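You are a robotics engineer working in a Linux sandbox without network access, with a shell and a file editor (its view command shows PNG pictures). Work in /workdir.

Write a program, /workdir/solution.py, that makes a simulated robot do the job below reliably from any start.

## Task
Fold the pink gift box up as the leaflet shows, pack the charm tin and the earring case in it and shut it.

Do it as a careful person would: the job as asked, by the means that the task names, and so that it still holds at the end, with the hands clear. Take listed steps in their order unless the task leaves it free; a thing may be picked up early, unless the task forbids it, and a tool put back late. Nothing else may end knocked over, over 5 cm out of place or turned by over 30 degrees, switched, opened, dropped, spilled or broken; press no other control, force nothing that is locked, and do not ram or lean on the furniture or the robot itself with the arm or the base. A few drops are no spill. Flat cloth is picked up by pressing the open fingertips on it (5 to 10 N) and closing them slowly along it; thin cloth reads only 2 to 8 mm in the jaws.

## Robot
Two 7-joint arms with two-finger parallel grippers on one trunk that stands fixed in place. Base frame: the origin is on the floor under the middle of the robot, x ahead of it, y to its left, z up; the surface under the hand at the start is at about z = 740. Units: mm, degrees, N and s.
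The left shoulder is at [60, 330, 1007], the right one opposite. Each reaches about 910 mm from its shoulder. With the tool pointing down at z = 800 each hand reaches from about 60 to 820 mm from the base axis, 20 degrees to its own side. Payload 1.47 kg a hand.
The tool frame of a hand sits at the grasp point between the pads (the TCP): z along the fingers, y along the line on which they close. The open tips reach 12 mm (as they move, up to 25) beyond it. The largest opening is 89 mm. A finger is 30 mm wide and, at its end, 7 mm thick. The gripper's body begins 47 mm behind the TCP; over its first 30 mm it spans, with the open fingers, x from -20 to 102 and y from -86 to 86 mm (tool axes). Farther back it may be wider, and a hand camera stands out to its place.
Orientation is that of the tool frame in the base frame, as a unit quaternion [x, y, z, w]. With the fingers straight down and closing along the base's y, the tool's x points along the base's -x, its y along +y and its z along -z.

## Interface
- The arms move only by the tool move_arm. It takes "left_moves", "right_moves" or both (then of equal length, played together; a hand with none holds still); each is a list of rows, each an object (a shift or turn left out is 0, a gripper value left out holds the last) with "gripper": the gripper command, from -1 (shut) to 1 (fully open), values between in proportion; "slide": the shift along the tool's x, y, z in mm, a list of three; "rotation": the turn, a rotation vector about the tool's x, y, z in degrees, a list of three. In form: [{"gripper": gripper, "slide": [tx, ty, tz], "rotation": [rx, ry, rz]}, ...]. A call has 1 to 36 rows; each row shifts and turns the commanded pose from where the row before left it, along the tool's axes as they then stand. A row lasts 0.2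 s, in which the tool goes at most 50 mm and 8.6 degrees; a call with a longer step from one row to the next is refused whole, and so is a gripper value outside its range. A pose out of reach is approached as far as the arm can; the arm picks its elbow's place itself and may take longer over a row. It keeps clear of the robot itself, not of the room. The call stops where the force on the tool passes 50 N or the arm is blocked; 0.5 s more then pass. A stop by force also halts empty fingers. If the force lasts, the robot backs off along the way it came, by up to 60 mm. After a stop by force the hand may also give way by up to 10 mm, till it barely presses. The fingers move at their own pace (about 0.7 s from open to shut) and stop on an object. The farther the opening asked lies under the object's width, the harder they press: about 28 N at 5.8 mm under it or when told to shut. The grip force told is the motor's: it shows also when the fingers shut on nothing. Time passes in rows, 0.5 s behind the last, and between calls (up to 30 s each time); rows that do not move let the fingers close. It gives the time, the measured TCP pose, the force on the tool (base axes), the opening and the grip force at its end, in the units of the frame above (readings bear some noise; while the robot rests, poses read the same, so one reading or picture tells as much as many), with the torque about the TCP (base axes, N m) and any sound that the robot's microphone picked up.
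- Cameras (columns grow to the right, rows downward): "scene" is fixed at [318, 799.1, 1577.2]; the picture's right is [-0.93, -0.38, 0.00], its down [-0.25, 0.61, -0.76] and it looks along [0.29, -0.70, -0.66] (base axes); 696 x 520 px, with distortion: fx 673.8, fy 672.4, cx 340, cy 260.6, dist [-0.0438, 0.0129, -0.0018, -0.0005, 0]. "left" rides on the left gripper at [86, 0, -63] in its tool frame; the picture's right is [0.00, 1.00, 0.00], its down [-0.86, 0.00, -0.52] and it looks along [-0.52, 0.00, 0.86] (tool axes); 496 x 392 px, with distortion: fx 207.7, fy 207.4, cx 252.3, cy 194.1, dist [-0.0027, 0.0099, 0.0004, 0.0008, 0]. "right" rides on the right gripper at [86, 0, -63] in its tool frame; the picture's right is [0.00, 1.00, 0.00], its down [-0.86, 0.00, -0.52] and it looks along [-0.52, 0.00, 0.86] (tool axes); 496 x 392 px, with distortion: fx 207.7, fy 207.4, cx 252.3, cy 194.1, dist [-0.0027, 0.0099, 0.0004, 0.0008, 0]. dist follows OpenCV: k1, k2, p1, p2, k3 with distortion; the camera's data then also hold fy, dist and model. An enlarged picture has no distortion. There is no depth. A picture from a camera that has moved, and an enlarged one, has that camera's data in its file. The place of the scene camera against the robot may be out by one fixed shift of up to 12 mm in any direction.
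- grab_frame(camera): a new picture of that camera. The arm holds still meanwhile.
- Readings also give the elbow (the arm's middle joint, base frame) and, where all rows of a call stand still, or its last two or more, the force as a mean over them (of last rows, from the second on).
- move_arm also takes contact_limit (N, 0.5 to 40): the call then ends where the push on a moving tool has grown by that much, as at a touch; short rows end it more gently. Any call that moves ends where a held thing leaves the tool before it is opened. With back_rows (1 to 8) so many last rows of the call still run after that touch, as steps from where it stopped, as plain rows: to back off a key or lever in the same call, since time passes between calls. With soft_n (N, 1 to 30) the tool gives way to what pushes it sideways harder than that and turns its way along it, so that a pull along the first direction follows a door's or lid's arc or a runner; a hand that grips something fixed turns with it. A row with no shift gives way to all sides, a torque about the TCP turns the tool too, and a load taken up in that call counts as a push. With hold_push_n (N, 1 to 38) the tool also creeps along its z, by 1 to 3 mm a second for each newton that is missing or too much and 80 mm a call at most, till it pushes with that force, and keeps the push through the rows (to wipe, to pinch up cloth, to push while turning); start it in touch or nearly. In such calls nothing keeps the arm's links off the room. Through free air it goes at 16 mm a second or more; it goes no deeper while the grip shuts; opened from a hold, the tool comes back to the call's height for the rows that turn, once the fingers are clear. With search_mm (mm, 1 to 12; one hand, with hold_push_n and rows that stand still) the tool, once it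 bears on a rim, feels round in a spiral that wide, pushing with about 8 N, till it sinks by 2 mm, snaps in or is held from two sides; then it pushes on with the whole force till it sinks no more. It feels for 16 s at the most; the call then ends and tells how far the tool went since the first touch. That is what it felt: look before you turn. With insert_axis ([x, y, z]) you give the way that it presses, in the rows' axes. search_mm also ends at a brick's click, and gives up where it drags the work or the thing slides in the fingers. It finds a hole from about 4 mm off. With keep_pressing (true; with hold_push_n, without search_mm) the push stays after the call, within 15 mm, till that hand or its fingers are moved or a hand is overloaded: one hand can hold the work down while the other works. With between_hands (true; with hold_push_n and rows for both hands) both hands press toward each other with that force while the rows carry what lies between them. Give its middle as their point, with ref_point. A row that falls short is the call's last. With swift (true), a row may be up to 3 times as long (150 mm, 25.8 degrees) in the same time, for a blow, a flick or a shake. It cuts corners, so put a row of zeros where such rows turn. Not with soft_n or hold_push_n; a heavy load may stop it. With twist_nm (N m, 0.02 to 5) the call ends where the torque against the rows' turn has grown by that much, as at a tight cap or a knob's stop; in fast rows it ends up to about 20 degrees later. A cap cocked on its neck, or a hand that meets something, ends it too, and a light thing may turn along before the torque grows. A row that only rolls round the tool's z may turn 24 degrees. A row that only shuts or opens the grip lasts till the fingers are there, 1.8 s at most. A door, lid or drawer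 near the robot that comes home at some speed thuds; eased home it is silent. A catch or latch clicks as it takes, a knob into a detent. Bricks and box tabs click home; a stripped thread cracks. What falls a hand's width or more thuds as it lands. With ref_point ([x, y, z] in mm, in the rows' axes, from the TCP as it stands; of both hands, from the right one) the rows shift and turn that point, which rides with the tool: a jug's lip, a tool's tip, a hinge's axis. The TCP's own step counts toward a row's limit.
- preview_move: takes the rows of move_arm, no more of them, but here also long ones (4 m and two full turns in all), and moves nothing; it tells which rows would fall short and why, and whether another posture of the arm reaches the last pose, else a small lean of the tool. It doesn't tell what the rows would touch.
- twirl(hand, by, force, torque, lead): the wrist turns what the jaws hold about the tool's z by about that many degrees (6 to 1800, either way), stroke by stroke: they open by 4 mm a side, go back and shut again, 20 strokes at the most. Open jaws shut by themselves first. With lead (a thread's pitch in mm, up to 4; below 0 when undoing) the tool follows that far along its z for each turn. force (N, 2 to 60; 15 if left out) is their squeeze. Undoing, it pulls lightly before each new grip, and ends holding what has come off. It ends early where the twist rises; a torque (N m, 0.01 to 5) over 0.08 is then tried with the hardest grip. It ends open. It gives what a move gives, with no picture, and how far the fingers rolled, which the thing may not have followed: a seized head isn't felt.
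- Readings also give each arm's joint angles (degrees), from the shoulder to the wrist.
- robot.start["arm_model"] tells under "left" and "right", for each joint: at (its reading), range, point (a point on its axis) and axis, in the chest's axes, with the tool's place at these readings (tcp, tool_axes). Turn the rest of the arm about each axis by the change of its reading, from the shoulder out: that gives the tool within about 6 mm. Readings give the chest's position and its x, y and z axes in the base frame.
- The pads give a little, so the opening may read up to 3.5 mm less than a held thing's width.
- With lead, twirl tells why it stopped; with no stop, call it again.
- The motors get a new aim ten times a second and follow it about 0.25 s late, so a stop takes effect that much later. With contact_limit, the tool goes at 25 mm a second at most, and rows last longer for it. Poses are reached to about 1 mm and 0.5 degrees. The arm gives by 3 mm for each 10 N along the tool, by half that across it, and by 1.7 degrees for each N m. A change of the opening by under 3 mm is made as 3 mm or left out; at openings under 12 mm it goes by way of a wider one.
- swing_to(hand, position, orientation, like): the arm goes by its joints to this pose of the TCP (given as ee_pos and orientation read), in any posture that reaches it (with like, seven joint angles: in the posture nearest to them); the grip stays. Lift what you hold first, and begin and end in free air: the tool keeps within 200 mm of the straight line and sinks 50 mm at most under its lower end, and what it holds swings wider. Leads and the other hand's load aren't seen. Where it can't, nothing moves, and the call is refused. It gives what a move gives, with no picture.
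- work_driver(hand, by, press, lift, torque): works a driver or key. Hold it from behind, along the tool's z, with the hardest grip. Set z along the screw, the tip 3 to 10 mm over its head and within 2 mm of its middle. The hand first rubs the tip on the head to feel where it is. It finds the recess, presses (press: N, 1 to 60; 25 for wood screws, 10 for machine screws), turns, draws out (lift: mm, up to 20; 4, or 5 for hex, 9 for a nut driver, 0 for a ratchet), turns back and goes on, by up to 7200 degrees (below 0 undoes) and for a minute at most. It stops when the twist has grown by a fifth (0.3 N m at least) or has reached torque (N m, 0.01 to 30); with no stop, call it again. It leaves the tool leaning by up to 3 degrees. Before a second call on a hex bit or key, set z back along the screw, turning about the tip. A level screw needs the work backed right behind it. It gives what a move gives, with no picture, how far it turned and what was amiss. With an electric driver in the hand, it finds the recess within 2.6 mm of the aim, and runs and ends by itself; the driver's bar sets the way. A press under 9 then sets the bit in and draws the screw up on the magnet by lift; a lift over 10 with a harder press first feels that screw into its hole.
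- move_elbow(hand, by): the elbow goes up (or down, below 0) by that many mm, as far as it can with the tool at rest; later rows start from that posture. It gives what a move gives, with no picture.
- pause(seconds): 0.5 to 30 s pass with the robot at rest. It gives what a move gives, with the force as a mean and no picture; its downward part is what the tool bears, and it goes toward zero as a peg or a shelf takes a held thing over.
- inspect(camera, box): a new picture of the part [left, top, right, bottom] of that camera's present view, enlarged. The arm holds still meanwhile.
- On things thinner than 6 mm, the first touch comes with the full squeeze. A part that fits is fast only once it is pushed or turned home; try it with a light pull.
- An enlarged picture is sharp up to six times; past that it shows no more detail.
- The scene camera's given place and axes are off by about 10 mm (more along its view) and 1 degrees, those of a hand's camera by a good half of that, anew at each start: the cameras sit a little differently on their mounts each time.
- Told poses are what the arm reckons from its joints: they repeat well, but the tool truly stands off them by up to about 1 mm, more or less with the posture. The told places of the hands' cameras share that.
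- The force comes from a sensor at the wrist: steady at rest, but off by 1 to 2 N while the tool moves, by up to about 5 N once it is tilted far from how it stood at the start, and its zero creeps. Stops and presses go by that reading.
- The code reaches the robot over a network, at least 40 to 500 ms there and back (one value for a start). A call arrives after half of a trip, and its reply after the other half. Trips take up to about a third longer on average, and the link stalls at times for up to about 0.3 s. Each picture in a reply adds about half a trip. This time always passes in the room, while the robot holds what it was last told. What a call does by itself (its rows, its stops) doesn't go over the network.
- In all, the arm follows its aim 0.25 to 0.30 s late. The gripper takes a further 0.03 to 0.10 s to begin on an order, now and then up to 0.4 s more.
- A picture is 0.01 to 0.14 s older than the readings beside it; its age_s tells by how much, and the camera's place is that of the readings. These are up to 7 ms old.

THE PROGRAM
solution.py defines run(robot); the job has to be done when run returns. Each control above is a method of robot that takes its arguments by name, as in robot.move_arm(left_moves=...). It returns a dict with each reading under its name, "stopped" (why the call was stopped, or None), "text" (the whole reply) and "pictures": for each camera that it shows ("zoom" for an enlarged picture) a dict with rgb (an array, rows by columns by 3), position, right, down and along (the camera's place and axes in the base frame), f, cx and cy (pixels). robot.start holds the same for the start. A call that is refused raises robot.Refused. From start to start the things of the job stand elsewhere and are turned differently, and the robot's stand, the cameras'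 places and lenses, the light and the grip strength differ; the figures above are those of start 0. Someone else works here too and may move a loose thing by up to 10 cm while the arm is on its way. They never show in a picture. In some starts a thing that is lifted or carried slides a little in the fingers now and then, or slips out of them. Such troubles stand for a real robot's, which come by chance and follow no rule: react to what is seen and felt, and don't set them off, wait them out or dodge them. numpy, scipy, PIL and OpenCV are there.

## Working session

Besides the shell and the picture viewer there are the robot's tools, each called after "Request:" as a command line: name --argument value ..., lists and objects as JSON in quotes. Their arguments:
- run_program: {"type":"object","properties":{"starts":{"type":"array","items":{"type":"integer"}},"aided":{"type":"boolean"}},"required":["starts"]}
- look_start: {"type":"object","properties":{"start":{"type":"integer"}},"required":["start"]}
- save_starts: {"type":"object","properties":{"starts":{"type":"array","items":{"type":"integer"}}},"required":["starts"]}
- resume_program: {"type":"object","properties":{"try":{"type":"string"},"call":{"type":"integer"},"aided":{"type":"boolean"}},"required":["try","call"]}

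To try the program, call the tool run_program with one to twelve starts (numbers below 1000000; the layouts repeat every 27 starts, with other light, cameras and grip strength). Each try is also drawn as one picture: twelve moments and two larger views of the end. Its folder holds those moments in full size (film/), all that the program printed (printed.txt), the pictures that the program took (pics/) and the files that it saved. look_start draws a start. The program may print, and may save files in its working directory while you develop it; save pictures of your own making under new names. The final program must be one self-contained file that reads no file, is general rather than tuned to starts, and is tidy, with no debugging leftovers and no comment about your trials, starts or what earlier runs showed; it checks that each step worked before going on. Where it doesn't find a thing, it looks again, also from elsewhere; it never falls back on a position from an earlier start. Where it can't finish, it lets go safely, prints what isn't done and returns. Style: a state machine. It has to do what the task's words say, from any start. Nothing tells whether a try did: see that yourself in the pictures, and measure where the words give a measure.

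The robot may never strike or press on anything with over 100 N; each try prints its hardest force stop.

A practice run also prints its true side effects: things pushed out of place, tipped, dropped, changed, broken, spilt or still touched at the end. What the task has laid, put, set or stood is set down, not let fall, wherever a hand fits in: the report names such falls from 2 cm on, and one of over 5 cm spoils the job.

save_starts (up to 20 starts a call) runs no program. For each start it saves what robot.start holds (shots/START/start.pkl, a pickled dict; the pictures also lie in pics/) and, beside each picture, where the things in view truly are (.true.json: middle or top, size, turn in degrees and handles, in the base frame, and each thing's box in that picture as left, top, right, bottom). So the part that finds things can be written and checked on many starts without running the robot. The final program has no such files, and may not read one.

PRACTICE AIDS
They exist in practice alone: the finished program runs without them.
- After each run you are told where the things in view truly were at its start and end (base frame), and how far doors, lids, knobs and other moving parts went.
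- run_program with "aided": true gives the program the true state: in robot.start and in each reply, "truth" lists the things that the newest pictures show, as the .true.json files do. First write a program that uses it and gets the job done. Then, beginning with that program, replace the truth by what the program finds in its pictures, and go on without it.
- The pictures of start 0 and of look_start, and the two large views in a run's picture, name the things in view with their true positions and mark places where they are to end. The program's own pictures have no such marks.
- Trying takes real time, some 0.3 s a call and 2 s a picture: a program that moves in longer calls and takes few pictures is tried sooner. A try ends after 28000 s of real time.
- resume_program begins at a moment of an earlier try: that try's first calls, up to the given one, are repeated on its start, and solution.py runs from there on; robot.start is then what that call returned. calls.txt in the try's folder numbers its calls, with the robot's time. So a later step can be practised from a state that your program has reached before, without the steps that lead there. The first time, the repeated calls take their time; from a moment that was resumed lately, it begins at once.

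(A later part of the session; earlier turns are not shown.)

```bash
cd /workdir; cat src/f_fold.py
```

```text
# ----------------------------------------------------------------------------------- folding

FRONT, BACK = -1, 1


def outer_face(folds, lengths):
    """The end of a chain of panels hinged to the base, on its outer face, and that face's normal.

    Like all sections here it is given as (distance from the base's middle, height)."""
    point, heading = np.array([HALF_DEPTH, CARD / 2]), 0
    for fold, length in zip(folds, lengths):
        heading += fold
        point = point + length * cos_sin(heading)
    normal = cos_sin(heading - 90)
    return point + normal * CARD / 2, normal


def finger_axes(lean):
    """In a section, for a hand that leans outward: the way to the inner finger's back, and up it."""
    return np.array([cos_sin(180 - lean), cos_sin(90 - lean)])


def pad_under(point, lean, up):
    """Where the inner pad's tip is when `point` lies on that finger's back, `up` from its tip."""
    return point - (13.3, up) @ finger_axes(lean)


def pad_against(point, normal, lean):
    """Where the inner pad's tip is when that finger's foremost corner pushes on a face."""
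    corners = np.array([(0, 0), (TIP_THICKNESS, 0), (13.3, 8.5)]) @ finger_axes(lean)
    height = corners @ normal
    weights = np.exp((height.min() - height) / 1.5)
    touch = weights @ corners / weights.sum()
    return point - touch - normal * (height.min() - touch @ normal)


class Folder(Bench):
    """The hand movements that fold the card. It springs back by half, so each fold is overbent."""

    def lift_edge(self, hand, hinge, outward, length):
        """Press a fingertip against the edge of a panel that lies flat and raise it by friction."""
        arms, box = self.arms, self.box
        along = np.cross(outward, Z)
        axes = downward(along * np.sign((box.axes @ along)[0]))

        def at(angle, radius, height):
            c, s = cos_sin(angle)
            return box.pose(hinge + outward * (radius * c + TIP_THICKNESS) + Z * (radius * s + height), axes)

        self.go(hand, at(0, length + 5, 30))
        arms.move(hand, [at(0, length + 5, 6)] + STILL * 2, step=12)
        unloaded = arms.force(hand)
        for height in np.arange(-1.5, -7, -1.5):
            arms.move(hand, [at(0, length + 5, height)] + STILL * 2, step=4)
            if (arms.force(hand) - unloaded)[2] > 1:
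                break
        for _ in range(3):
            arc = [at(angle, length - 7, height + 1) for angle in range(5, 56, 5)]
            arms.move(hand, [at(0, radius, height) for radius in (length + 5, length, length - 7)] + arc + STILL * 2,
                      step=8)
            raised = (arms.force(hand) - unloaded) @ box.axes @ outward > 2.5
            arms.move(hand, [at(55, length + 12, 0)])
            if raised:
                return
            arms.move(hand, [at(20, length + 14, 0), at(0, length + 10, 4)])
        raise Trouble("a panel's edge would not lift")

    def sweep(self, hand, hinge, outward, length, top, back):
        """Push a raised panel over to `top` degrees with the fingers' narrow side and ease it back."""
        def at(angle, gap=0):
            c, s = cos_sin(angle)
            if angle <= 90:
                reach, height = length * c + CARD / 2 * s + 3 + gap, length * s - CARD / 2 * c - 8
            else:
                reach, height = (length - 8) * c + (CARD / 2 + 3) * s, (length - 8) * s - (CARD / 2 + 3) * c
            tip = hinge + outward * (reach + TIP_HALF_WIDTH - TIP_ROUNDING) + Z * (max(height + CARD / 2, 6) - 4)
            return self.box.pose(tip, downward(outward))

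        start = at(15, 8)
        self.arms.move(hand, [start._replace(p=start.p + Z * 40), start]
                       + [at(angle) for angle in np.linspace(15, top, int((top - 15) / 7) + 1)] + STILL)
        self.arms.move(hand, [at(angle) for angle in np.linspace(top, back, 6)] + [at(back, 8)])

    def sweep_ear(self, hand, end, top):
        """Push an ear round its upright hinge to `top` degrees, ease it back, and leave it."""
        side = SIDE[hand]

        def at(angle, gap=0, radius=42):
            c, s = cos_sin(angle)
            along, normal = np.array([-side * s, end * c, 0]), np.array([side * c, end * s, 0])
            corner = np.array([side * TIP_HALF_WIDTH * np.clip(4 * c, -1, 1), end * 10 * np.clip(4 * s, 0, 1), 0])
            hinge = np.array([side * (HALF_WIDTH + 2), end * EAR_HINGE, 14])
            return self.box.pose(hinge + along * radius + normal * (CARD / 2 + gap) + corner, downward(X * side))

        self.go(hand, at(0, 42))
        self.arms.move(hand, [at(0, 28), at(0, 14)] + [at(angle) for angle in np.linspace(0, top, 20)] + STILL)
        self.arms.move(hand, [at(angle) for angle in np.linspace(top, 125, 5)])

    def stand_sides(self):
        """Push both sides upright at once; folding the ears leaves them leaning outward."""
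        def at(hand, x):
            return self.box.pose((SIDE[hand] * x, 0, 28), downward(X * SIDE[hand]))

        for hand in HANDS:
            self.go(hand, at(hand, 145))
        upright = HALF_WIDTH + CARD / 2 + TIP_HALF_WIDTH
        self.arms.move_both({hand: [at(hand, upright)] + STILL + [at(hand, 135)] for hand in HANDS}, step=15)

    def astride(self, end, x, pad, lean, opening=SHUT):
        """The pose of a hand that leans over the front or back wall, its inner pad's tip at `pad`."""
        if opening is None:  # the outer finger stays on the wall
            opening = (HALF_DEPTH + 1.5 - pad[0]) / cos_sin(lean)[0]
        reach, height = pad - finger_axes(lean)[0] * opening / 2
        return self.box.pose((x, end * reach, height), downward(X, (0, end * lean)), opening)

    def on_inner_wall(self, folds, reach, opening=SHUT, lean=25, x=15):
        """The pose with the inner finger on the inner wall, `reach` from its hinge."""
        pad = pad_against(*outer_face(folds, (WALL, WALL_TOP, reach)), lean)
        return self.astride(FRONT, x, pad, lean, opening)

    def crease_front_wall(self):
        """Reach under the front end, which overhangs the table, and push it up and ease it back."""
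        def under(angle, up, gap=(0, 0)):
            edge, _ = outer_face((angle, angle / 12, angle / 12), (WALL, WALL_TOP, INNER_WALL))
            return self.astride(FRONT, 15, pad_under(edge, 25, up) + gap, 25)

        self.go(RIGHT, under(0, 27, (25, 40)))
        if not self.arms.move(RIGHT, [under(0, 33, (25, 0)), under(0, 33)], touch=8):
            raise Trouble('the front end does not overhang the table')
        self.arms.move(RIGHT, [under(angle, 27 - angle / 11) for angle in range(0, 56, 5)]
                       + [self.on_inner_wall((angle, 5, 5), 35) for angle in range(60, 91, 5)] + STILL)
        self.arms.move(RIGHT, [self.on_inner_wall((angle, 0, 0), 35) for angle in range(80, 29, -10)])

    def bear_on_back_ears(self):
        """Press the back ears down with the open left hand: that holds the box with its sides upright."""
        def at(height, opening):
            return self.box.pose((0, EAR_HINGE, height), downward(Y, (0, 12)), opening)

        self.go(LEFT, at(OVER_WALLS, WIDE))
        steps = (59, WIDE), (56, 85), (53, 81), (50, 78), (45, 75), (39, 75), (34, 75), (29, 75)
        self.arms.move(LEFT, [at(64, WIDE)] + [at(*step) for step in steps for _ in range(3)] + STILL * 2, step=10)

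    def roll_inner_wall(self):
        """Stand the front wall up, roll its top over the ears, and pinch the inner wall against it.

        The finger first slides toward the hinge, so that its friction holds the box down. It then
        works at the inner wall's very end, where the tabs don't dig into the base."""
        arms, on_wall = self.arms, self.on_inner_wall
        arms.move(RIGHT, [on_wall((wall, 4, 4), min(46, 60 - wall / 5)) for wall in (35, 45, 55, 65, 75, 83, 90)] + STILL
                  + [on_wall((90, top, 8), 41 - top / 4.6) for top in (8, 18, 30, 40, 52)] + STILL
                  + [on_wall((90, 35, 6), 30), on_wall((90, 20, 3), 31)]
                  + [on_wall((90, 20, 3), 31 + 15 * part, 4 + 54 * part, x=15 + 30 * part) for part in np.linspace(0, 1, 6)]
                  + STILL * 2)
        steps = (35, 6, 47), (48, 8, 46), (58, 10, 45), (65, 14, 45), (70, 20, 45)
        arms.move(RIGHT, [on_wall((90, top, inner), reach, 58, x=TAB) for top, inner, reach in steps] + STILL * 2)
        steps = (25, 45, 18), (40, 45, 12), (55, 45.5, 5), (66, 46.5, 0), (74, 48.5, 0)
        arms.move(RIGHT, [on_wall((90, 80, inner), reach, None, lean, TAB) for inner, reach, lean in steps for _ in range(4)]
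                  + STILL * 2)
        for height, lean in ((8, 0), (7, -3), (10, 6), (7, -3), (10, 8)):
            arms.move(RIGHT, [self.pinching(gap, height, lean) for gap in (26, 20, 15, 10)] + STILL * 5)
            if arms.width(RIGHT) < 14:
                break
        arms.move(RIGHT, [self.pinching(9.4, 9)] + STILL * 2)
        if not 7.5 < arms.width(RIGHT) < 12:
            raise Trouble('the inner wall is not against the front wall')

    def pinching(self, gap, height, lean=0):
        return self.astride(FRONT, TAB, np.array([HALF_DEPTH + 1.5 - gap, height]), lean, gap)._replace(opening=SHUT)

    def press_tabs_home(self):
        """Press on the wall top with the left hand, and end the pinch, until both tabs have clicked."""
        arms, before = self.arms, self.arms.clicks
        over = on_surface(self.box.place((-50, -63, 60)), self.box.axes @ downward(Y, (-20, 6)))
        arms.move(LEFT, [Pose(arms.aim[LEFT].p + Z * 60)])
        self.go(LEFT, over)
        unloaded = arms.force(LEFT)[2]
        for _ in range(14):
            arms.shift(LEFT, pressing(LEFT, over.p) * 4)
            load = arms.force(LEFT)[2] - unloaded
            if load > 26 and arms.width(RIGHT) < 13:
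                arms.grip(RIGHT, 16)
            if arms.clicks - before >= 2 or load > 34:
                break
        arms.grip(RIGHT, 60)
        arms.move(LEFT, [over])
        return arms.clicks - before

    def hold_front_wall(self):
        c, s = cos_sin(25)
        self.hold(RIGHT, (0, -HALF_DEPTH - 6 * c, 48.4 - 6 * s), -Y, (0, -25), force=22, y=90)

    def carry_by_front_wall(self, goal):
        def at(box, height, opening):
            return box.pose((25, -63.2, height), downward(X), 9)._replace(opening=opening)

        self.go(RIGHT, at(self.box, 70, 35))
        if not self.arms.move(RIGHT, [at(self.box, 25, 35)], touch=6):
            raise Trouble('the fingers missed the front wall')
        self.arms.grip(RIGHT, SHUT)
        if self.arms.width(RIGHT) < 5:
            raise Trouble('the fingers missed the front wall')
        self.arms.move(RIGHT, [at(goal, 26, SHUT)] + STILL, step=15, turn=5)
        self.box = goal
        self.arms.grip(RIGHT, 35)

    def lift_lid_by_flap(self):
        """Pinch the tuck flap and lift the lid by it, so that a finger can get under the lid."""
        def at(wall, lid, flap, opening=SHUT, reach=18):
            point, normal = outer_face((wall, lid, flap), (WALL, LID, reach))
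            y, z = point - normal * CARD / 2
            return self.box.pose((0, y, z), downward(X, (0, 90 - wall - lid - flap)), opening)

        arms, flap = self.arms, self.box.folds['flap'] + 6
        self.go(LEFT, at(0, 0, flap, 40, 90))
        arms.move(LEFT, [at(0, 0, flap, 40), at(0, 0, flap, 20), at(0, 0, flap)] + STILL * 3, step=20)
        steps = (4, 2, 2), (10, 4, 4), (18, 6, 6), (28, 8, 8), (38, 8, 9), (50, 10, 10), (50, 10, 10), (38, 6, 9), (28, 4, 8)
        arms.move(LEFT, [at(wall, lid, flap - less) for wall, lid, less in steps] + [at(20, 2, flap - 7)] + STILL)
        arms.move(LEFT, [at(20, 2, flap - 7, 40)] * 3 + [at(20, 2, flap - 7, 40, 75)])

    def on_lid(self, wall, lid, reach, opening=SHUT, lean=42, gap=0):
        point, normal = outer_face((wall, lid), (WALL, reach))
        return self.astride(BACK, 0, pad_against(point + normal * gap, normal, lean), lean, opening)

    def crease_back_wall(self):
        """Get a finger under the lid's end, push the back wall upright, and ease it back."""
        def under(wall, lid, up, gap=(0, 0)):
            edge, _ = outer_face((wall, lid), (WALL, LID))
            return self.astride(BACK, 0, pad_under(edge, 42, up) + gap, 42)

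        arms = self.arms
        arms.move(LEFT, [Pose(arms.aim[LEFT].p + self.box.axes @ Y * 90), under(12, 0, 26, (50, 60)),
                         under(12, 0, 26, (25, 0)), under(12, 0, 26)])
        arms.move(LEFT, [under(*step) for step in ((16, 2, 26), (22, 4, 25), (30, 6, 24), (38, 7, 22))] + STILL
                  + [self.on_lid(wall, 10, 108) for wall in (44, 52, 60, 68, 76, 84, 90)] + STILL)
        arms.move(LEFT, [self.on_lid(wall, 0, 108) for wall in range(85, 39, -9)] + [self.on_lid(40, 0, 108, gap=25)])

    def narrow_side_against(self, point, normal):
        """The pose of the right hand, in front of the box, with its narrow side touching a face."""
        inward, up = finger_axes(25) * (-1, 1)
        y, z = point + TIP_ROUNDING * (normal - up) - (TIP_HALF_WIDTH - TIP_ROUNDING) * inward
        return self.box.pose((0, y, z), downward(-Y, (0, -25)))

    def lower_lid(self):
        """Stand the back wall up with the left hand, and bend the lid down from astride that wall."""
        wall = self.box.folds['back wall']
        self.go(LEFT, self.on_lid(wall - 8, 0, 108, gap=25))
        self.arms.move(LEFT, [self.on_lid(angle, 8, 108) for angle in np.linspace(wall - 12, 90, 9)] + STILL
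                       + [self.on_lid(90, *step) for step in ((17, 100), (22, 88), (28, 76), (36, 66), (45, 58))] + STILL)
        self.arms.move(LEFT, [self.on_lid(90, 45, 58, opening) for opening in np.linspace(4, 64, 10)] + STILL * 3
                       + [self.on_lid(90, 52, 58, 70), self.on_lid(90, 58, 58, 73), self.on_lid(90, 58, 58, None)]
                       + STILL * 2)

    def tuck_flap(self):
        """Bend the flap in behind the front wall with the right hand while the left shuts the lid."""
        def on_flap(lid, flap, reach, gap=0):
            point, normal = outer_face((90, lid, flap), (WALL, LID, reach))
            return self.narrow_side_against(point + normal * gap, normal)

        def in_front(y, z):
            return self.narrow_side_against(np.array([y, z]), np.array([-1, 0]))

        def on_lid(lid, lean=42):
            return self.on_lid(90, lid, 58, None, lean)

        arms, self.held = self.arms, None
        arms.move(RIGHT, [in_front(-68, 56), in_front(-68, 64), in_front(-92, 70), in_front(-96, 105),
                          on_flap(57, 57, 30, 14)] + STILL, step=12)
        steps = (57, 57, 30), (60, 70, 30), (62, 85, 30), (64, 98, 28), (66, 110, 26)
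        arms.move_both({LEFT: [on_lid(lid) for lid in (59, 62, 64, 66, 68)] + STILL,
                        RIGHT: [on_flap(*step) for step in steps] + STILL})
        arms.move_both({LEFT: [on_lid(72, 38), on_lid(77, 34)] + STILL,
                        RIGHT: [on_flap(70, 110, 22), on_flap(75, 107, 17)] + STILL})
        arms.move(RIGHT, [in_front(-70, 68), in_front(-85, 75)])
        arms.move(LEFT, [on_lid(*step) for step in ((82, 28), (88, 22), (93, 17)) for _ in range(4)])
        away = self.box.axes @ Y
        arms.move(LEFT, [Pose(arms.aim[LEFT].p + away * 4 + Z * 10), Pose(arms.aim[LEFT].p + away * 6 + Z * 60)])
```

```bash
cd /workdir; cat src/g_carry.py src/h_job.py
```

```text
# ---------------------------------------------------------------------------------- carrying

GRIP_HEIGHT = 4.0


class Carrier(Folder):
    """Finding, taking and setting down the tin and the case."""

    def __init__(self, robot):
        super().__init__(robot)
        self.seen = {}
        self.in_hand = dict.fromkeys(HANDS)

    def note_items(self, views):
        for item in (TIN, CASE):
            sightings = [seen for view in views if (seen := find_item(view, item))]
            if sightings:
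                self.seen[item] = min(sightings, key=lambda seen: seen.misfit)

    def floor_at(self, point):
        base = np.abs(self.box.local(point)[:2]) < (HALF_WIDTH, HALF_DEPTH)
        return CARD if base.all() else 0

    def search(self, item):
        """Look for an item from over its last place, and then from over all parts of the table."""
        spots = [np.array([x, y, TABLE]) for x in (560, 700) for y in (-380, -130, 130, 380)]
        if item in self.seen:
            last = self.seen.pop(item).p
            spots = [last] + sorted(spots, key=lambda spot: np.linalg.norm(spot - last))
        for spot in spots:
            hand = LEFT if spot[1] > self.box.y else RIGHT
            self.go(OTHER[hand], REST[OTHER[hand]])
            self.go(hand, camera_pose(hand, level(spot) + (40, 0, TABLE + 340)))
            seen = find_item(self.view(hand), item, self.floor_at(spot))
            if seen:
                self.seen[item] = seen
                return
        raise Trouble(f'the {item.name} is not to be seen')

    @staticmethod
    def grasp(hand, item, seen):
        """The pose that takes an item across its width, with the camera away from the robot."""
        camera = unit(level(seen.p - SHOULDER[hand]))
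        if item.length > item.width:
            length = turn_z(seen.heading) @ X
            camera = length * np.sign(length @ camera)
        return Pose(seen.p + Z * (GRIP_HEIGHT + finger_reach(item.width)), downward(camera), item.width + 22)

    def take(self, hand, item):
        arms = self.arms
        for _ in range(4):
            expected = self.seen[item]
            grasp = self.grasp(hand, item, expected)
            self.go(hand, grasp._replace(p=grasp.p + Z * 55))
            seen = find_item(self.view(hand), item, self.floor_at(expected.p))
            if not seen:
                self.search(item)
                continue
            self.seen[item] = seen
            if np.linalg.norm(seen.p - expected.p) < 12 and seen.misfit < 10:
                break
        else:
            raise Trouble(f'the {item.name} is not where it was seen')
        grasp = self.grasp(hand, item, seen)
        arms.move(hand, [grasp._replace(p=grasp.p + Z * 30)] + STILL)
        if not arms.move(hand, [grasp], touch=6):
            raise Trouble(f'a finger came down on the {item.name}')
        arms.grip(hand, SHUT)
        self.in_hand[hand] = item
        self.check_grip(hand)

    def check_grip(self, hand):
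        item = self.in_hand[hand]
        if abs(self.arms.width(hand) - item.width + 1) > 5:
            raise Trouble(f'the {item.name} is not in the fingers')

    def carry(self, hand, path, **options):
        self.arms.move(hand, path + STILL, carrying=True, **options)
        self.check_grip(hand)

    def carry_to(self, hand, point, height, axes=None):
        """Bring the held item over a point, with its foot `height` over the table."""
        lift = GRIP_HEIGHT + finger_reach(self.in_hand[hand].width)
        self.carry(hand, [Pose(level(point) + Z * (TABLE + height + lift), axes)], step=25, turn=6)

    def offset_in_hand(self, hand):
        """How far the held item's middle is from the fingers', as the hand's camera sees it."""
        item, tcp = self.in_hand[hand], self.arms.pose(hand).p
        foot = tcp[2] - TABLE - GRIP_HEIGHT - finger_reach(item.width)
        seen = find_item(self.view(hand), item, foot)
        along = self.arms.aim[hand].axes[:, 0]
        return along * ((seen.p - tcp) @ along) if seen else np.zeros(3)

    def set_down(self, hand):
        """Lower the held item until the table or the box bears it, and let it go."""
        arms, item = self.arms, self.in_hand[hand]
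        floor = self.floor_at(arms.aim[hand].p)
        foot = arms.aim[hand].p * (1, 1, 0) + Z * (TABLE + floor)
        lowest = foot + Z * (finger_reach(item.width) + 0.5)
        arms.move(hand, [Pose(lowest + Z * 14)], touch=4, carrying=True)
        self.check_grip(hand)
        arms.move(hand, [Pose(lowest)], step=2, touch=3, carrying=True)
        if arms.pose(hand).p[2] - lowest[2] > 15:
            raise Trouble(f'the {item.name} came down on something')
        arms.grip(hand, item.width + 10)
        self.in_hand[hand] = None
        self.seen[item] = Sighting(foot, bearing(arms.aim[hand].axes[:, 0]), 0)
        arms.move(hand, [Pose(lowest + Z * 75)], step=20)


# ----------------------------------------------------------------------------------- the job

DRAG_MIDDLE, DRAG_SPAN, DRAG_GAIN = np.array([0.0, 30.0, CARD]), 90.0, 1.15
CLEARANCE = 100.0
PLACES = {TIN: (LEFT, np.array([38.0, 3.0, CARD])), CASE: (RIGHT, np.array([-31.0, 3.0, CARD]))}
MOST_TRIES = 4


def between(start, goal, shift, turn):
    """The box after a part of its shift and of its turn from `start` to `goal`."""
    yaw = start.yaw + wrap(goal.yaw - start.yaw) * turn
    middle = start.place(DRAG_MIDDLE) * (1 - shift) + goal.place(DRAG_MIDDLE) * shift
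    x, y, _ = middle - turn_z(yaw) @ DRAG_MIDDLE
    return Box(x, y, wrap(yaw), start.folds)


def next_drag(start, goal):
    """The parts of the way to `goal` that one drag covers."""
    way = np.linalg.norm(goal.place(DRAG_MIDDLE) - start.place(DRAG_MIDDLE))
    return min(DRAG_GAIN, 120 / max(way, 1)), min(DRAG_GAIN, 60 / max(abs(wrap(goal.yaw - start.yaw)), 1))


def clearance(point, boxes):
    outlines = (panel.outline.astype(np.float32) for panel in PANELS.values())
    hull = cv2.convexHull(np.concatenate(list(outlines)))
    return min(-cv2.pointPolygonTest(hull, tuple(box.local(point)[:2]), True) for box in boxes)


class Job(Carrier):
    """The state machine. Each state does a step, checks it, and returns the next state."""

    def __init__(self, robot):
        super().__init__(robot)
        self.folding_place = self.packing_place = None
        self.drags = 0

    def survey(self):
        """Find the blank, the table's edge and the items, and fit the hand cameras on the blank."""
        for hand in HANDS:
            self.arms.swing(hand, REST[hand])
        views = [self.view(camera) for camera in HANDS + ('scene',)]
        self.box = locate(views, Box(550, 0, 0), np.arange(0, 360, 5))
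        views.pop()
        for hand in HANDS:
            out, middle = OUTWARD[hand], self.box.place((0, 45, 320))
            middle = middle + out * max(0, -80 - middle @ out)
            for offset, camera, lean in ((X * 50 + out * 70, X, 18), (out * 130, out, 0), (out * -60, -out, 0)):
                self.go(hand, camera_pose(hand, middle + offset, camera, lean))
                views.append(self.view(hand))
            self.go(hand, REST[hand])
        self.box, share = fit(views, self.box, mounts=self.mounts, reaches=(14, 10, 5, 3, 2))
        if share < 0.8:
            raise Trouble('the flat blank is not to be seen')
        self.note_items(views)
        edge = table_edge(views)
        self.folding_place = Box(np.clip(edge + 115, 440, max(505, edge + 85)), 0, -90)
        self.packing_place = Box(max(505, edge + 95), -20, 0)
        return self.clear_space

    def space_needed(self):
        """Places that the blank and the box will pass through."""
        boxes = [self.box]
        for _ in range(5):
            start = boxes[-1]
            shift, turn = np.minimum(next_drag(start, self.folding_place), 1)
            boxes += [between(start, self.folding_place, shift * part, turn * part) for part in (0.25, 0.5, 0.75, 1)]
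        return boxes + [between(self.folding_place, self.packing_place, part, part) for part in np.linspace(0, 1, 7)]

    def clear_space(self):
        """Set aside an item that lies where the blank or the hands will go."""
        needed = self.space_needed()
        for item in PLACES:
            if item not in self.seen:
                self.search(item)
        for item, other in ((TIN, CASE), (CASE, TIN)):
            if clearance(self.seen[item].p, needed) > CLEARANCE:
                continue
            hand = LEFT if self.seen[item].p[1] > self.seen[other].p[1] else RIGHT
            spots = [np.array([x, y * OUTWARD[hand][1], TABLE]) for x in range(int(self.packing_place.x), 730, 15)
                     for y in range(200, 441, 15)]
            spots = [spot for spot in spots if np.linalg.norm(spot - self.seen[other].p) > 120]
            spot = max(spots, key=lambda spot: 10 * min(clearance(spot, needed), CLEARANCE + 15)
                       - np.linalg.norm(spot - self.seen[item].p))
            if clearance(spot, needed) < clearance(self.seen[item].p, needed) + 10:
                continue
            self.take(hand, item)
            self.carry_to(hand, self.seen[item].p, 14)
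            self.carry_to(hand, spot, 14)
            self.set_down(hand)
            self.go(hand, REST[hand])
        return self.place_blank

    def place_blank(self):
        """Drag the blank with two fingertips until its front end overhangs the table's edge."""
        hand = LEFT if self.box.y > 0 else RIGHT
        self.go(OTHER[hand], self.beside(OTHER[hand]))
        self.look(hand)
        start, goal = self.box, self.folding_place
        if np.linalg.norm(start.origin - goal.origin) < 10 and abs(wrap(start.yaw - goal.yaw)) < 4:
            return self.fold_sides
        self.drags += 1
        if self.drags > 12:
            raise Trouble('the blank does not follow the fingers')
        shift, turn = next_drag(start, goal)
        way = [between(start, goal, shift * part, turn * part) for part in np.linspace(0, 1, 5)]
        paths = {}
        for hand in HANDS:
            outward = OUTWARD[hand] @ way[2].axes
            paths[hand] = []
            for box in way:
                point = box.place(DRAG_MIDDLE + outward * DRAG_SPAN)
                back = level(SHOULDER[hand] - point)
                lean = unit(back) * np.clip((np.linalg.norm(back) - 600) / 4.7, 0, 28)
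                paths[hand].append(on_surface(point, downward(box.axes @ outward, lean)))
        self.press({hand: path[0] for hand, path in paths.items()}, 10)
        self.arms.move_both({hand: [pose._replace(p=pose.p + self.arms.aim[hand].p - path[0].p) for pose in path[1:]]
                             + STILL for hand, path in paths.items()}, step=5.5)
        self.arms.move_both({hand: [Pose(self.arms.aim[hand].p + Z * 40)] for hand in HANDS}, step=15)
        self.box = between(start, goal, shift / DRAG_GAIN, turn / DRAG_GAIN)
        return self.place_blank

    def fold_up(self, hand, name, middle, length, top, rest):
        """Raise a panel that the other hand holds, and check that it stays near `rest` degrees."""
        panel = PANELS[name]
        hinge = panel.hinge + middle
        if self.box.folds[name] < 20:
            self.lift_edge(hand, hinge, panel.outward, length)
        self.sweep(hand, hinge, panel.outward, length, top, rest - 15)
        self.box = self.box.folded({name: rest})
        self.look(hand, max(hinge[1] - 40, 30), [name])
        if self.box.folds[name] < rest - 15:
            raise Trouble(f'the {name} is not up')

    def fold_sides(self):
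        for hand in (RIGHT, LEFT):
            if self.box.folds[hand + ' side'] < 50:
                self.hold_flat(OTHER[hand])
                self.fold_up(hand, hand + ' side', 0 * Y, 51, 136, 69)
        return self.fold_ears

    def fold_ears(self):
        for hand in (LEFT, RIGHT):
            ears = {FRONT: hand + ' front ear', BACK: hand + ' back ear'}
            due = {end: name for end, name in ears.items() if self.box.folds[name] < 60}
            if not due:
                continue
            self.hold_flat(OTHER[hand])
            for end in due:
                self.sweep_ear(hand, end, 160 if end == FRONT else 179)
            self.box = self.box.folded({hand + ' side': 55, **{name: 85 + 6 * end for end, name in due.items()}})
            self.look(hand, read=[hand + ' side', *due.values()])
            if min(self.box.folds[name] for name in due.values()) < 60:
                raise Trouble(f'a {hand} ear is not folded in')
        self.stand_sides()
        self.box = self.box.folded({hand + ' side': 69 for hand in HANDS})
        self.go(LEFT, self.beside(LEFT))
        self.look(RIGHT)
        return self.roll_front_wall

    def roll_front_wall(self):
        self.hold(LEFT, (-48, 20, CARD), -X, (-15, 0), force=20)
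        self.crease_front_wall()
        self.bear_on_back_ears()
        self.roll_inner_wall()
        clicks = self.press_tabs_home()
        self.box = self.box.folded({'front wall': 90, 'wall top': 80, 'inner wall': 100,
                                    **{f'{hand} {part}': 90 for hand in HANDS for part in ('side', 'front ear')}})
        self.go(LEFT, self.beside(LEFT))
        self.look(RIGHT)
        if clicks < 2:
            raise Trouble('the tabs are not in their slots')
        return self.fold_wings

    def fold_wings(self):
        for hand in (RIGHT, LEFT):
            if self.box.folds[hand + ' wing'] < 75:
                self.hold_flat(OTHER[hand], 190)
                self.fold_up(hand, hand + ' wing', WING_MIDDLE * Y, 42.6, 176, 90)
        return self.turn_box

    def turn_box(self):
        """Turn the box side-on, where one hand reaches its front and the other its lid."""
        self.go(LEFT, REST[LEFT])
        self.look(RIGHT)
        self.carry_by_front_wall(self.packing_place.folded(self.box.folds))
        self.go(RIGHT, self.beside(RIGHT))
        self.look(LEFT, 90)
        return self.fold_flap

    def fold_flap(self):
        """The flap is overbent only a little: its spring against the front wall keeps the lid shut."""
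        self.hold(RIGHT, (0, 165, CARD), X, (0, -18), y=200)
        self.fold_up(LEFT, 'flap', 0 * X, 43.4, 120, 60)
        return self.raise_back_wall

    def raise_back_wall(self):
        self.hold_front_wall()
        self.lift_lid_by_flap()
        self.headroom = OVER_LID
        self.crease_back_wall()
        self.box = self.box.folded({'back wall': 46, 'lid': 4})
        self.look(LEFT, 60, ['back wall'])
        if self.box.folds['back wall'] < 35:
            raise Trouble('the back wall is not up')
        return self.pack

    def pack(self):
        for item, (hand, place) in PLACES.items():
            self.go(OTHER[hand], REST[OTHER[hand]])
            self.take(hand, item)
            start, axes = self.seen[item].p, self.box.axes @ downward(X)
            self.carry_to(hand, start, 14)
            gate = self.box.place((165, 0, 0) if hand == LEFT else (place[0], -140, 0))
            if hand == LEFT:
                self.carry_to(hand, (gate[0], start[1]), 14, axes)
            self.carry_to(hand, gate, 14, axes)
            self.carry_to(hand, gate, 68)
            target = self.box.place(place) - self.offset_in_hand(hand)
            self.carry_to(hand, target, 68)
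            self.set_down(hand)
            self.look(hand)
        return self.shut_lid

    def shut_lid(self):
        self.hold_front_wall()
        self.lower_lid()
        self.tuck_flap()
        self.headroom = OVER_WALLS
        self.box = self.box.folded({'back wall': 89, 'lid': 92, 'flap': 88})
        self.go(RIGHT, REST[RIGHT])
        self.look(LEFT, 0, ['lid'])
        self.go(LEFT, REST[LEFT])
        return None

    def run(self, state):
        while state:
            state = state()


def run(robot):
    job = Job(robot)
    job.run(job.survey)
```

```bash
cd /workdir; ./lg 12 40 220; ls runs | tail -5; nproc; free -g
```

```text
185 == turn_box -> fold_flap |  0.0 err[-0.1  0.9] -0.1 FW=90/88 WT=90/89 IW=89/100 RS=91/91 RW=91/90 RFE=90/90 RBE=91/90 LS=91/91 LW=92/92 LFE=90/90 LBE=90/91
191 press r[ -1.4 163.1   2.8] F[-0.  -1.4 23.7] oF[-0.3 -0.8 -0. ] w0.0 |  0.0 err[-0.1 -0.1] -0.1 FW=90/88 WT=90/89 IW=89/100 RS=91/91 RW=91/90 RFE=90/90 RBE=91/90 LS=91/91 LW=92/92 LFE=90/90 LBE=90/91
192 look 0.85 |  0.0 err[-0.1 -0.1] -0.1 FW=90/88 WT=90/89 IW=89/100 RS=91/89 RW=91/91 RFE=90/90 RBE=91/89 LS=91/89 LW=92/92 LFE=90/90 LBE=90/91
197 lift_edge l[ -1.7 278.8  44.8] F[-0.5 -0.8  0. ] oF[ 1.1 -0.8 23.8] w0.0 |  0.0 err[-0.1  0.9] -0.1 FW=89/88 WT=90/89 IW=89/100 F=20/0 RS=91/89 RW=91/91 RFE=90/90 RBE=91/89 LS=91/89 LW=92/92 LFE=90/90 LBE=90/91
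199 sweep l[ -1.6 295.6  18.8] F[-0.4 -0.3  0.1] oF[ 1.4 -0.6 23.3] w0.0 |  0.0 err[-0.1  0.9] -0.1 FW=89/88 WT=90/89 IW=89/100 F=61/0 RS=91/89 RW=91/91 RFE=90/90 RBE=91/89 LS=91/89 LW=92/92 LFE=90/90 LBE=90/91
201 look 0.86 |  0.0 err[-0.2  1.2] -0.1 FW=89/88 WT=90/89 IW=89/100 F=61/62 RS=91/86 RW=91/91 RFE=90/90 RBE=91/90 LS=91/90 LW=92/92 LFE=90/90 LBE=90/91
201 == fold_flap -> raise_back_wall |  0.0 err[-0.2  1.2] -0.1 FW=89/88 WT=90/89 IW=89/100 F=61/62 RS=91/86 RW=91/91 RFE=90/90 RBE=91/90 LS=91/90 LW=92/92 LFE=90/90 LBE=90/91
206 press r[ -0.9 -72.4  51.4] F[-3.2 -1.7 22. ] oF[-0.4 -0.6 -0.2] w0.0 |  0.0 err[0.8 2.2] -0.1 FW=90/88 WT=90/89 IW=89/100 F=61/62 RS=91/86 RW=91/91 RFE=90/90 RBE=90/90 LS=91/90 LW=92/92 LFE=90/90 LBE=90/91
207 look 0.85 |  0.0 err[-0.6  0.8] 0.0 FW=90/85 WT=90/90 IW=89/100 F=61/62 RS=91/91 RW=91/91 RFE=90/90 RBE=90/89 LS=91/90 LW=92/92 LFE=90/90 LBE=90/91
211 lift_lid_by_flap l[ -0.9 238.4 138.9] F[-0.3 -0.6 -0.1] oF[-1.8 -1.4 21. ] w40.0 |  0.0 err[-0.6  0.8] 0.0 FW=90/85 WT=90/90 IW=90/100 F=61/62 RS=91/91 RW=91/91 RFE=90/90 RBE=90/89 LS=91/90 LW=92/92 LFE=90/90 LBE=90/
214 crease_back_wall l[ -1.1 209.2  67.8] F[-1.  -1.   0.8] oF[-1.8 -1.3 21.7] w0.0 |  0.0 err[-1.6 -0.2] 0.0 FW=90/85 WT=90/90 IW=90/100 BW=35/0 F=60/62 RS=91/91 RW=91/91 RFE=90/90 RBE=90/89 LS=91/90 LW=92/92 LFE=90/90 
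216 look 0.78 |  0.0 err[-0.4 -0.1] 0.2 FW=90/88 WT=90/90 IW=90/100 BW=35/36 F=60/62 RS=91/91 RW=91/92 RFE=90/90 RBE=90/88 LS=91/90 LW=92/95 LFE=90/90 LBE=90/91
216 == raise_back_wall -> pack |  0.0 err[-0.4 -0.1] 0.2 FW=90/88 WT=90/90 IW=90/100 BW=35/36 F=60/62 RS=91/91 RW=91/92 RFE=90/90 RBE=90/88 LS=91/90 LW=92/95 LFE=90/90 LBE=90/91
222 take[('charm', array([550.2, 379. ]), 3.9, [551.0, 379.0, 748.0]), ('earri', array([ 484. , -339.4]), 1.3, [484.0, -339.0, 748.0])] l[ 44.8 399.3   3. ] F[-0.3 -0.7  0.4] oF[-0.2 -0.4 -0.5] w49.1 |  0.0 err[-0.4 -0.1
227 offset_in_hand[-1.2 -0.   0. ] l[163.5   1.   72.1] F[-0.3 -0.5 -0.4] oF[-0.6 -0.5 -0.8] w49.1 |  0.0 err[-0.4 -0.1] 0.2 FW=89/88 WT=90/90 IW=90/100 BW=33/36 F=60/62 RS=91/91 RW=91/92 RFE=90/90 RBE=90/88 LS=91/90 LW=
230    stop stopped in row 7 (left hand): the force on the tool changed 
232 set_down[('charm', array([544.8, -17. ]), 0, [545.0, -17.0, 751.0]), ('earri', array([ 484. , -339.4]), 1.3, [484.0, -339.0, 748.0])] l[39.2  3.4 79.7] F[-0.3 -0.5  0.5] oF[-0.5 -0.6 -0.6] w60.3 |  0.0 err[-0.4 -0.1]
234 look 0.84 |  0.0 err[-0.5  1.4] 0.1 FW=89/85 WT=90/92 IW=90/100 BW=33/33 F=60/61 RS=91/91 RW=91/91 RFE=90/90 RBE=90/88 LS=91/91 LW=92/93 LFE=90/90 LBE=90/91
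240 take[('charm', array([544.8, -17. ]), 0, [545.0, -17.0, 751.0]), ('earri', array([ 482.5, -337.8]), 4.3, [483.0, -339.0, 749.0])] r[ -23.5 -318.9    3.5] F[-0.3 -0.6 -0.4] oF[-0.2 -0.7  0.1] w45.2 |  0.0 err[-0.5  1.
242    stop stopped in row 11 (right hand): the held thing left the tool
242 pack TROUBLE the earring case is not in the fingers |  0.0 err[-0.5  1.4] 0.1 FW=89/85 WT=90/92 IW=90/100 BW=33/33 F=60/61 RS=91/91 RW=91/91 RFE=90/90 RBE=90/88 LS=91/91 LW=92/93 LFE=90/90 LBE=90/91
242 Traceback (most recent call last):
  File "<string>", line 94, in devrun
  File "/workdir/src/h_job.py", line 237, in run
    state = state()
  File "<string>", line 38, in f
  File "/workdir/src/h_job.py", line 216, in pack
    self.carry_to(hand, gate, 14, axes)
    ~~~~~~~~~~~~~^^^^^^^^^^^^^^^^^^^^^^
  File "/workdir/src/g_carry.py", line 84, in carry_to
    self.carry(hand, [Pose(level(point) + Z * (TABLE + height + lift), axes)], step=25, turn=6)
    ~~~~~~~~~~^^^^^^^^^^^^^^^^^^^^^^^^^^^^^^^^^^^^^^^^^^^^^^^^^^^^^^^^^^^^^^^^^^^^^^^^^^^^^^^^^
  File "/workdir/src/g_carry.py", line 79, in carry
    self.check_grip(hand)
    ~~~~~~~~~~~~~~~^^^^^^
  File "/workdir/src/g_carry.py", line 75, in check_grip
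    raise Trouble(f'the {item.name} is not in the fingers')
<run_path>.Trouble: the earring case is not in the fingers

242 end t=575 |  0.0 err[-0.5  1.4] 0.1 FW=89/85 WT=90/92 IW=90/100 BW=33/33 F=60/61 RS=91/91 RW=91/91 RFE=90/90 RBE=90/88 LS=91/91 LW=92/93 LFE=90/90 LBE=90/91
051_start21
052_start21
053_start21
054_start21
055_start21
2
               total        used        free      shared  buff/cache   available
Mem:               3           0           3           0           0           3
Swap:              0           0           0
```

View /workdir/start0/pics/000_scene.png

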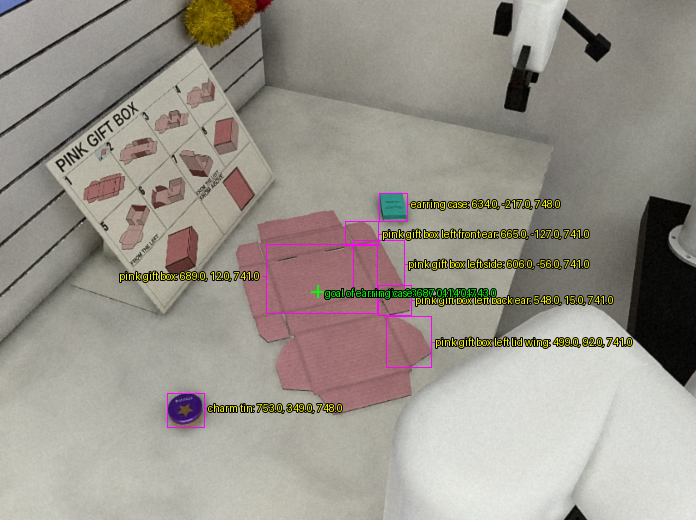

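```bash
cd /workdir; cat > /tmp/l.py <<'E'
import json,glob
for s in range(27):
    T={}
    for f in glob.glob(f'/workdir/shots/{s}/**/*.true.json',recursive=True):
        d=json.load(open(f)); d=d if isinstance(d,list) else d.get('things',d)
        for t in d: T[t['name']]=t
    g=lambda n:(T[n]['centre'][:2],T[n].get('yaw')) if n in T else None
    print(s,g('pink gift box'),g('charm tin'),g('earring case'))
E
python3 /tmp/l.py; cat runs/055_start21/printed.txt | tail -5; ls runs/055_start21 | head
```

```text
0 ([689.0, 12.0], 39.0) ([753.0, 349.0], 38.0) ([634.0, -217.0], 26.0)
1 ([537.0, -32.0], -117.0) ([664.0, 202.0], 140.0) ([655.0, -305.0], -122.0)
2 ([580.0, -91.0], -76.0) ([467.0, 352.0], 115.0) ([590.0, -328.0], -106.0)
3 ([506.0, 16.0], -86.0) ([467.0, 224.0], 131.0) ([488.0, -201.0], -133.0)
4 ([585.0, -58.0], -126.0) ([488.0, 204.0], 125.0) ([591.0, -318.0], -138.0)
5 ([500.0, -112.0], -72.0) ([533.0, 123.0], -159.0) ([409.0, -348.0], 99.0)
6 ([555.0, 91.0], -121.0) ([622.0, 329.0], 15.0) ([485.0, -234.0], -120.0)
7 ([647.0, -49.0], 37.0) ([617.0, 275.0], -156.0) ([487.0, -289.0], 48.0)
8 ([541.0, 51.0], -48.0) ([441.0, 264.0], 12.0) ([473.0, -269.0], 0.0)
9 ([551.0, 3.0], 29.0) ([619.0, 283.0], -97.0) ([666.0, -266.0], 0.0)
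10 ([503.0, 11.0], -97.0) ([488.0, 207.0], 98.0) ([537.0, -240.0], 128.0)
11 ([554.0, 40.0], -73.0) ([560.0, 310.0], 20.0) ([579.0, -214.0], -45.0)
12 ([576.0, -115.0], -87.0) ([709.0, 208.0], -56.0) ([617.0, -404.0], -59.0)
13 ([460.0, -52.0], -76.0) ([513.0, 204.0], -74.0) ([527.0, -331.0], 77.0)
14 ([548.0, 218.0], -151.0) ([729.0, 436.0], -84.0) ([643.0, -162.0], 108.0)
15 ([503.0, 45.0], -117.0) ([514.0, 266.0], -28.0) ([449.0, -184.0], -95.0)
16 ([497.0, 69.0], 81.0) ([507.0, 309.0], 31.0) ([503.0, -259.0], -161.0)
17 ([583.0, -24.0], 101.0) ([611.0, 208.0], 85.0) ([658.0, -305.0], -153.0)
18 ([541.0, 60.0], -72.0) ([542.0, 332.0], -116.0) ([461.0, -260.0], -145.0)
19 ([508.0, -231.0], 101.0) ([513.0, 83.0], 98.0) ([510.0, -455.0], 105.0)
20 ([524.0, -97.0], -127.0) ([531.0, 212.0], 152.0) ([513.0, -324.0], 32.0)
21 ([529.0, 27.0], -97.0) ([531.0, 275.0], 51.0) ([484.0, -339.0], -147.0)
22 ([579.0, 7.0], -118.0) ([659.0, 333.0], 169.0) ([596.0, -252.0], 14.0)
23 ([552.0, 80.0], -93.0) ([572.0, 283.0], 99.0) ([591.0, -127.0], -31.0)
24 ([496.0, 67.0], -100.0) ([588.0, 272.0], 0.0) ([495.0, -144.0], -12.0)
25 ([568.0, -69.0], -83.0) ([517.0, 131.0], -117.0) ([722.0, -265.0], -59.0)
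26 ([551.0, 48.0], -75.0) ([589.0, 274.0], 52.0) ([536.0, -209.0], -8.0)
log 012
EXC Trouble('the earring case is not in the fingers')
calls.txt
film
film.png
pics
printed.txt
solution.py
```

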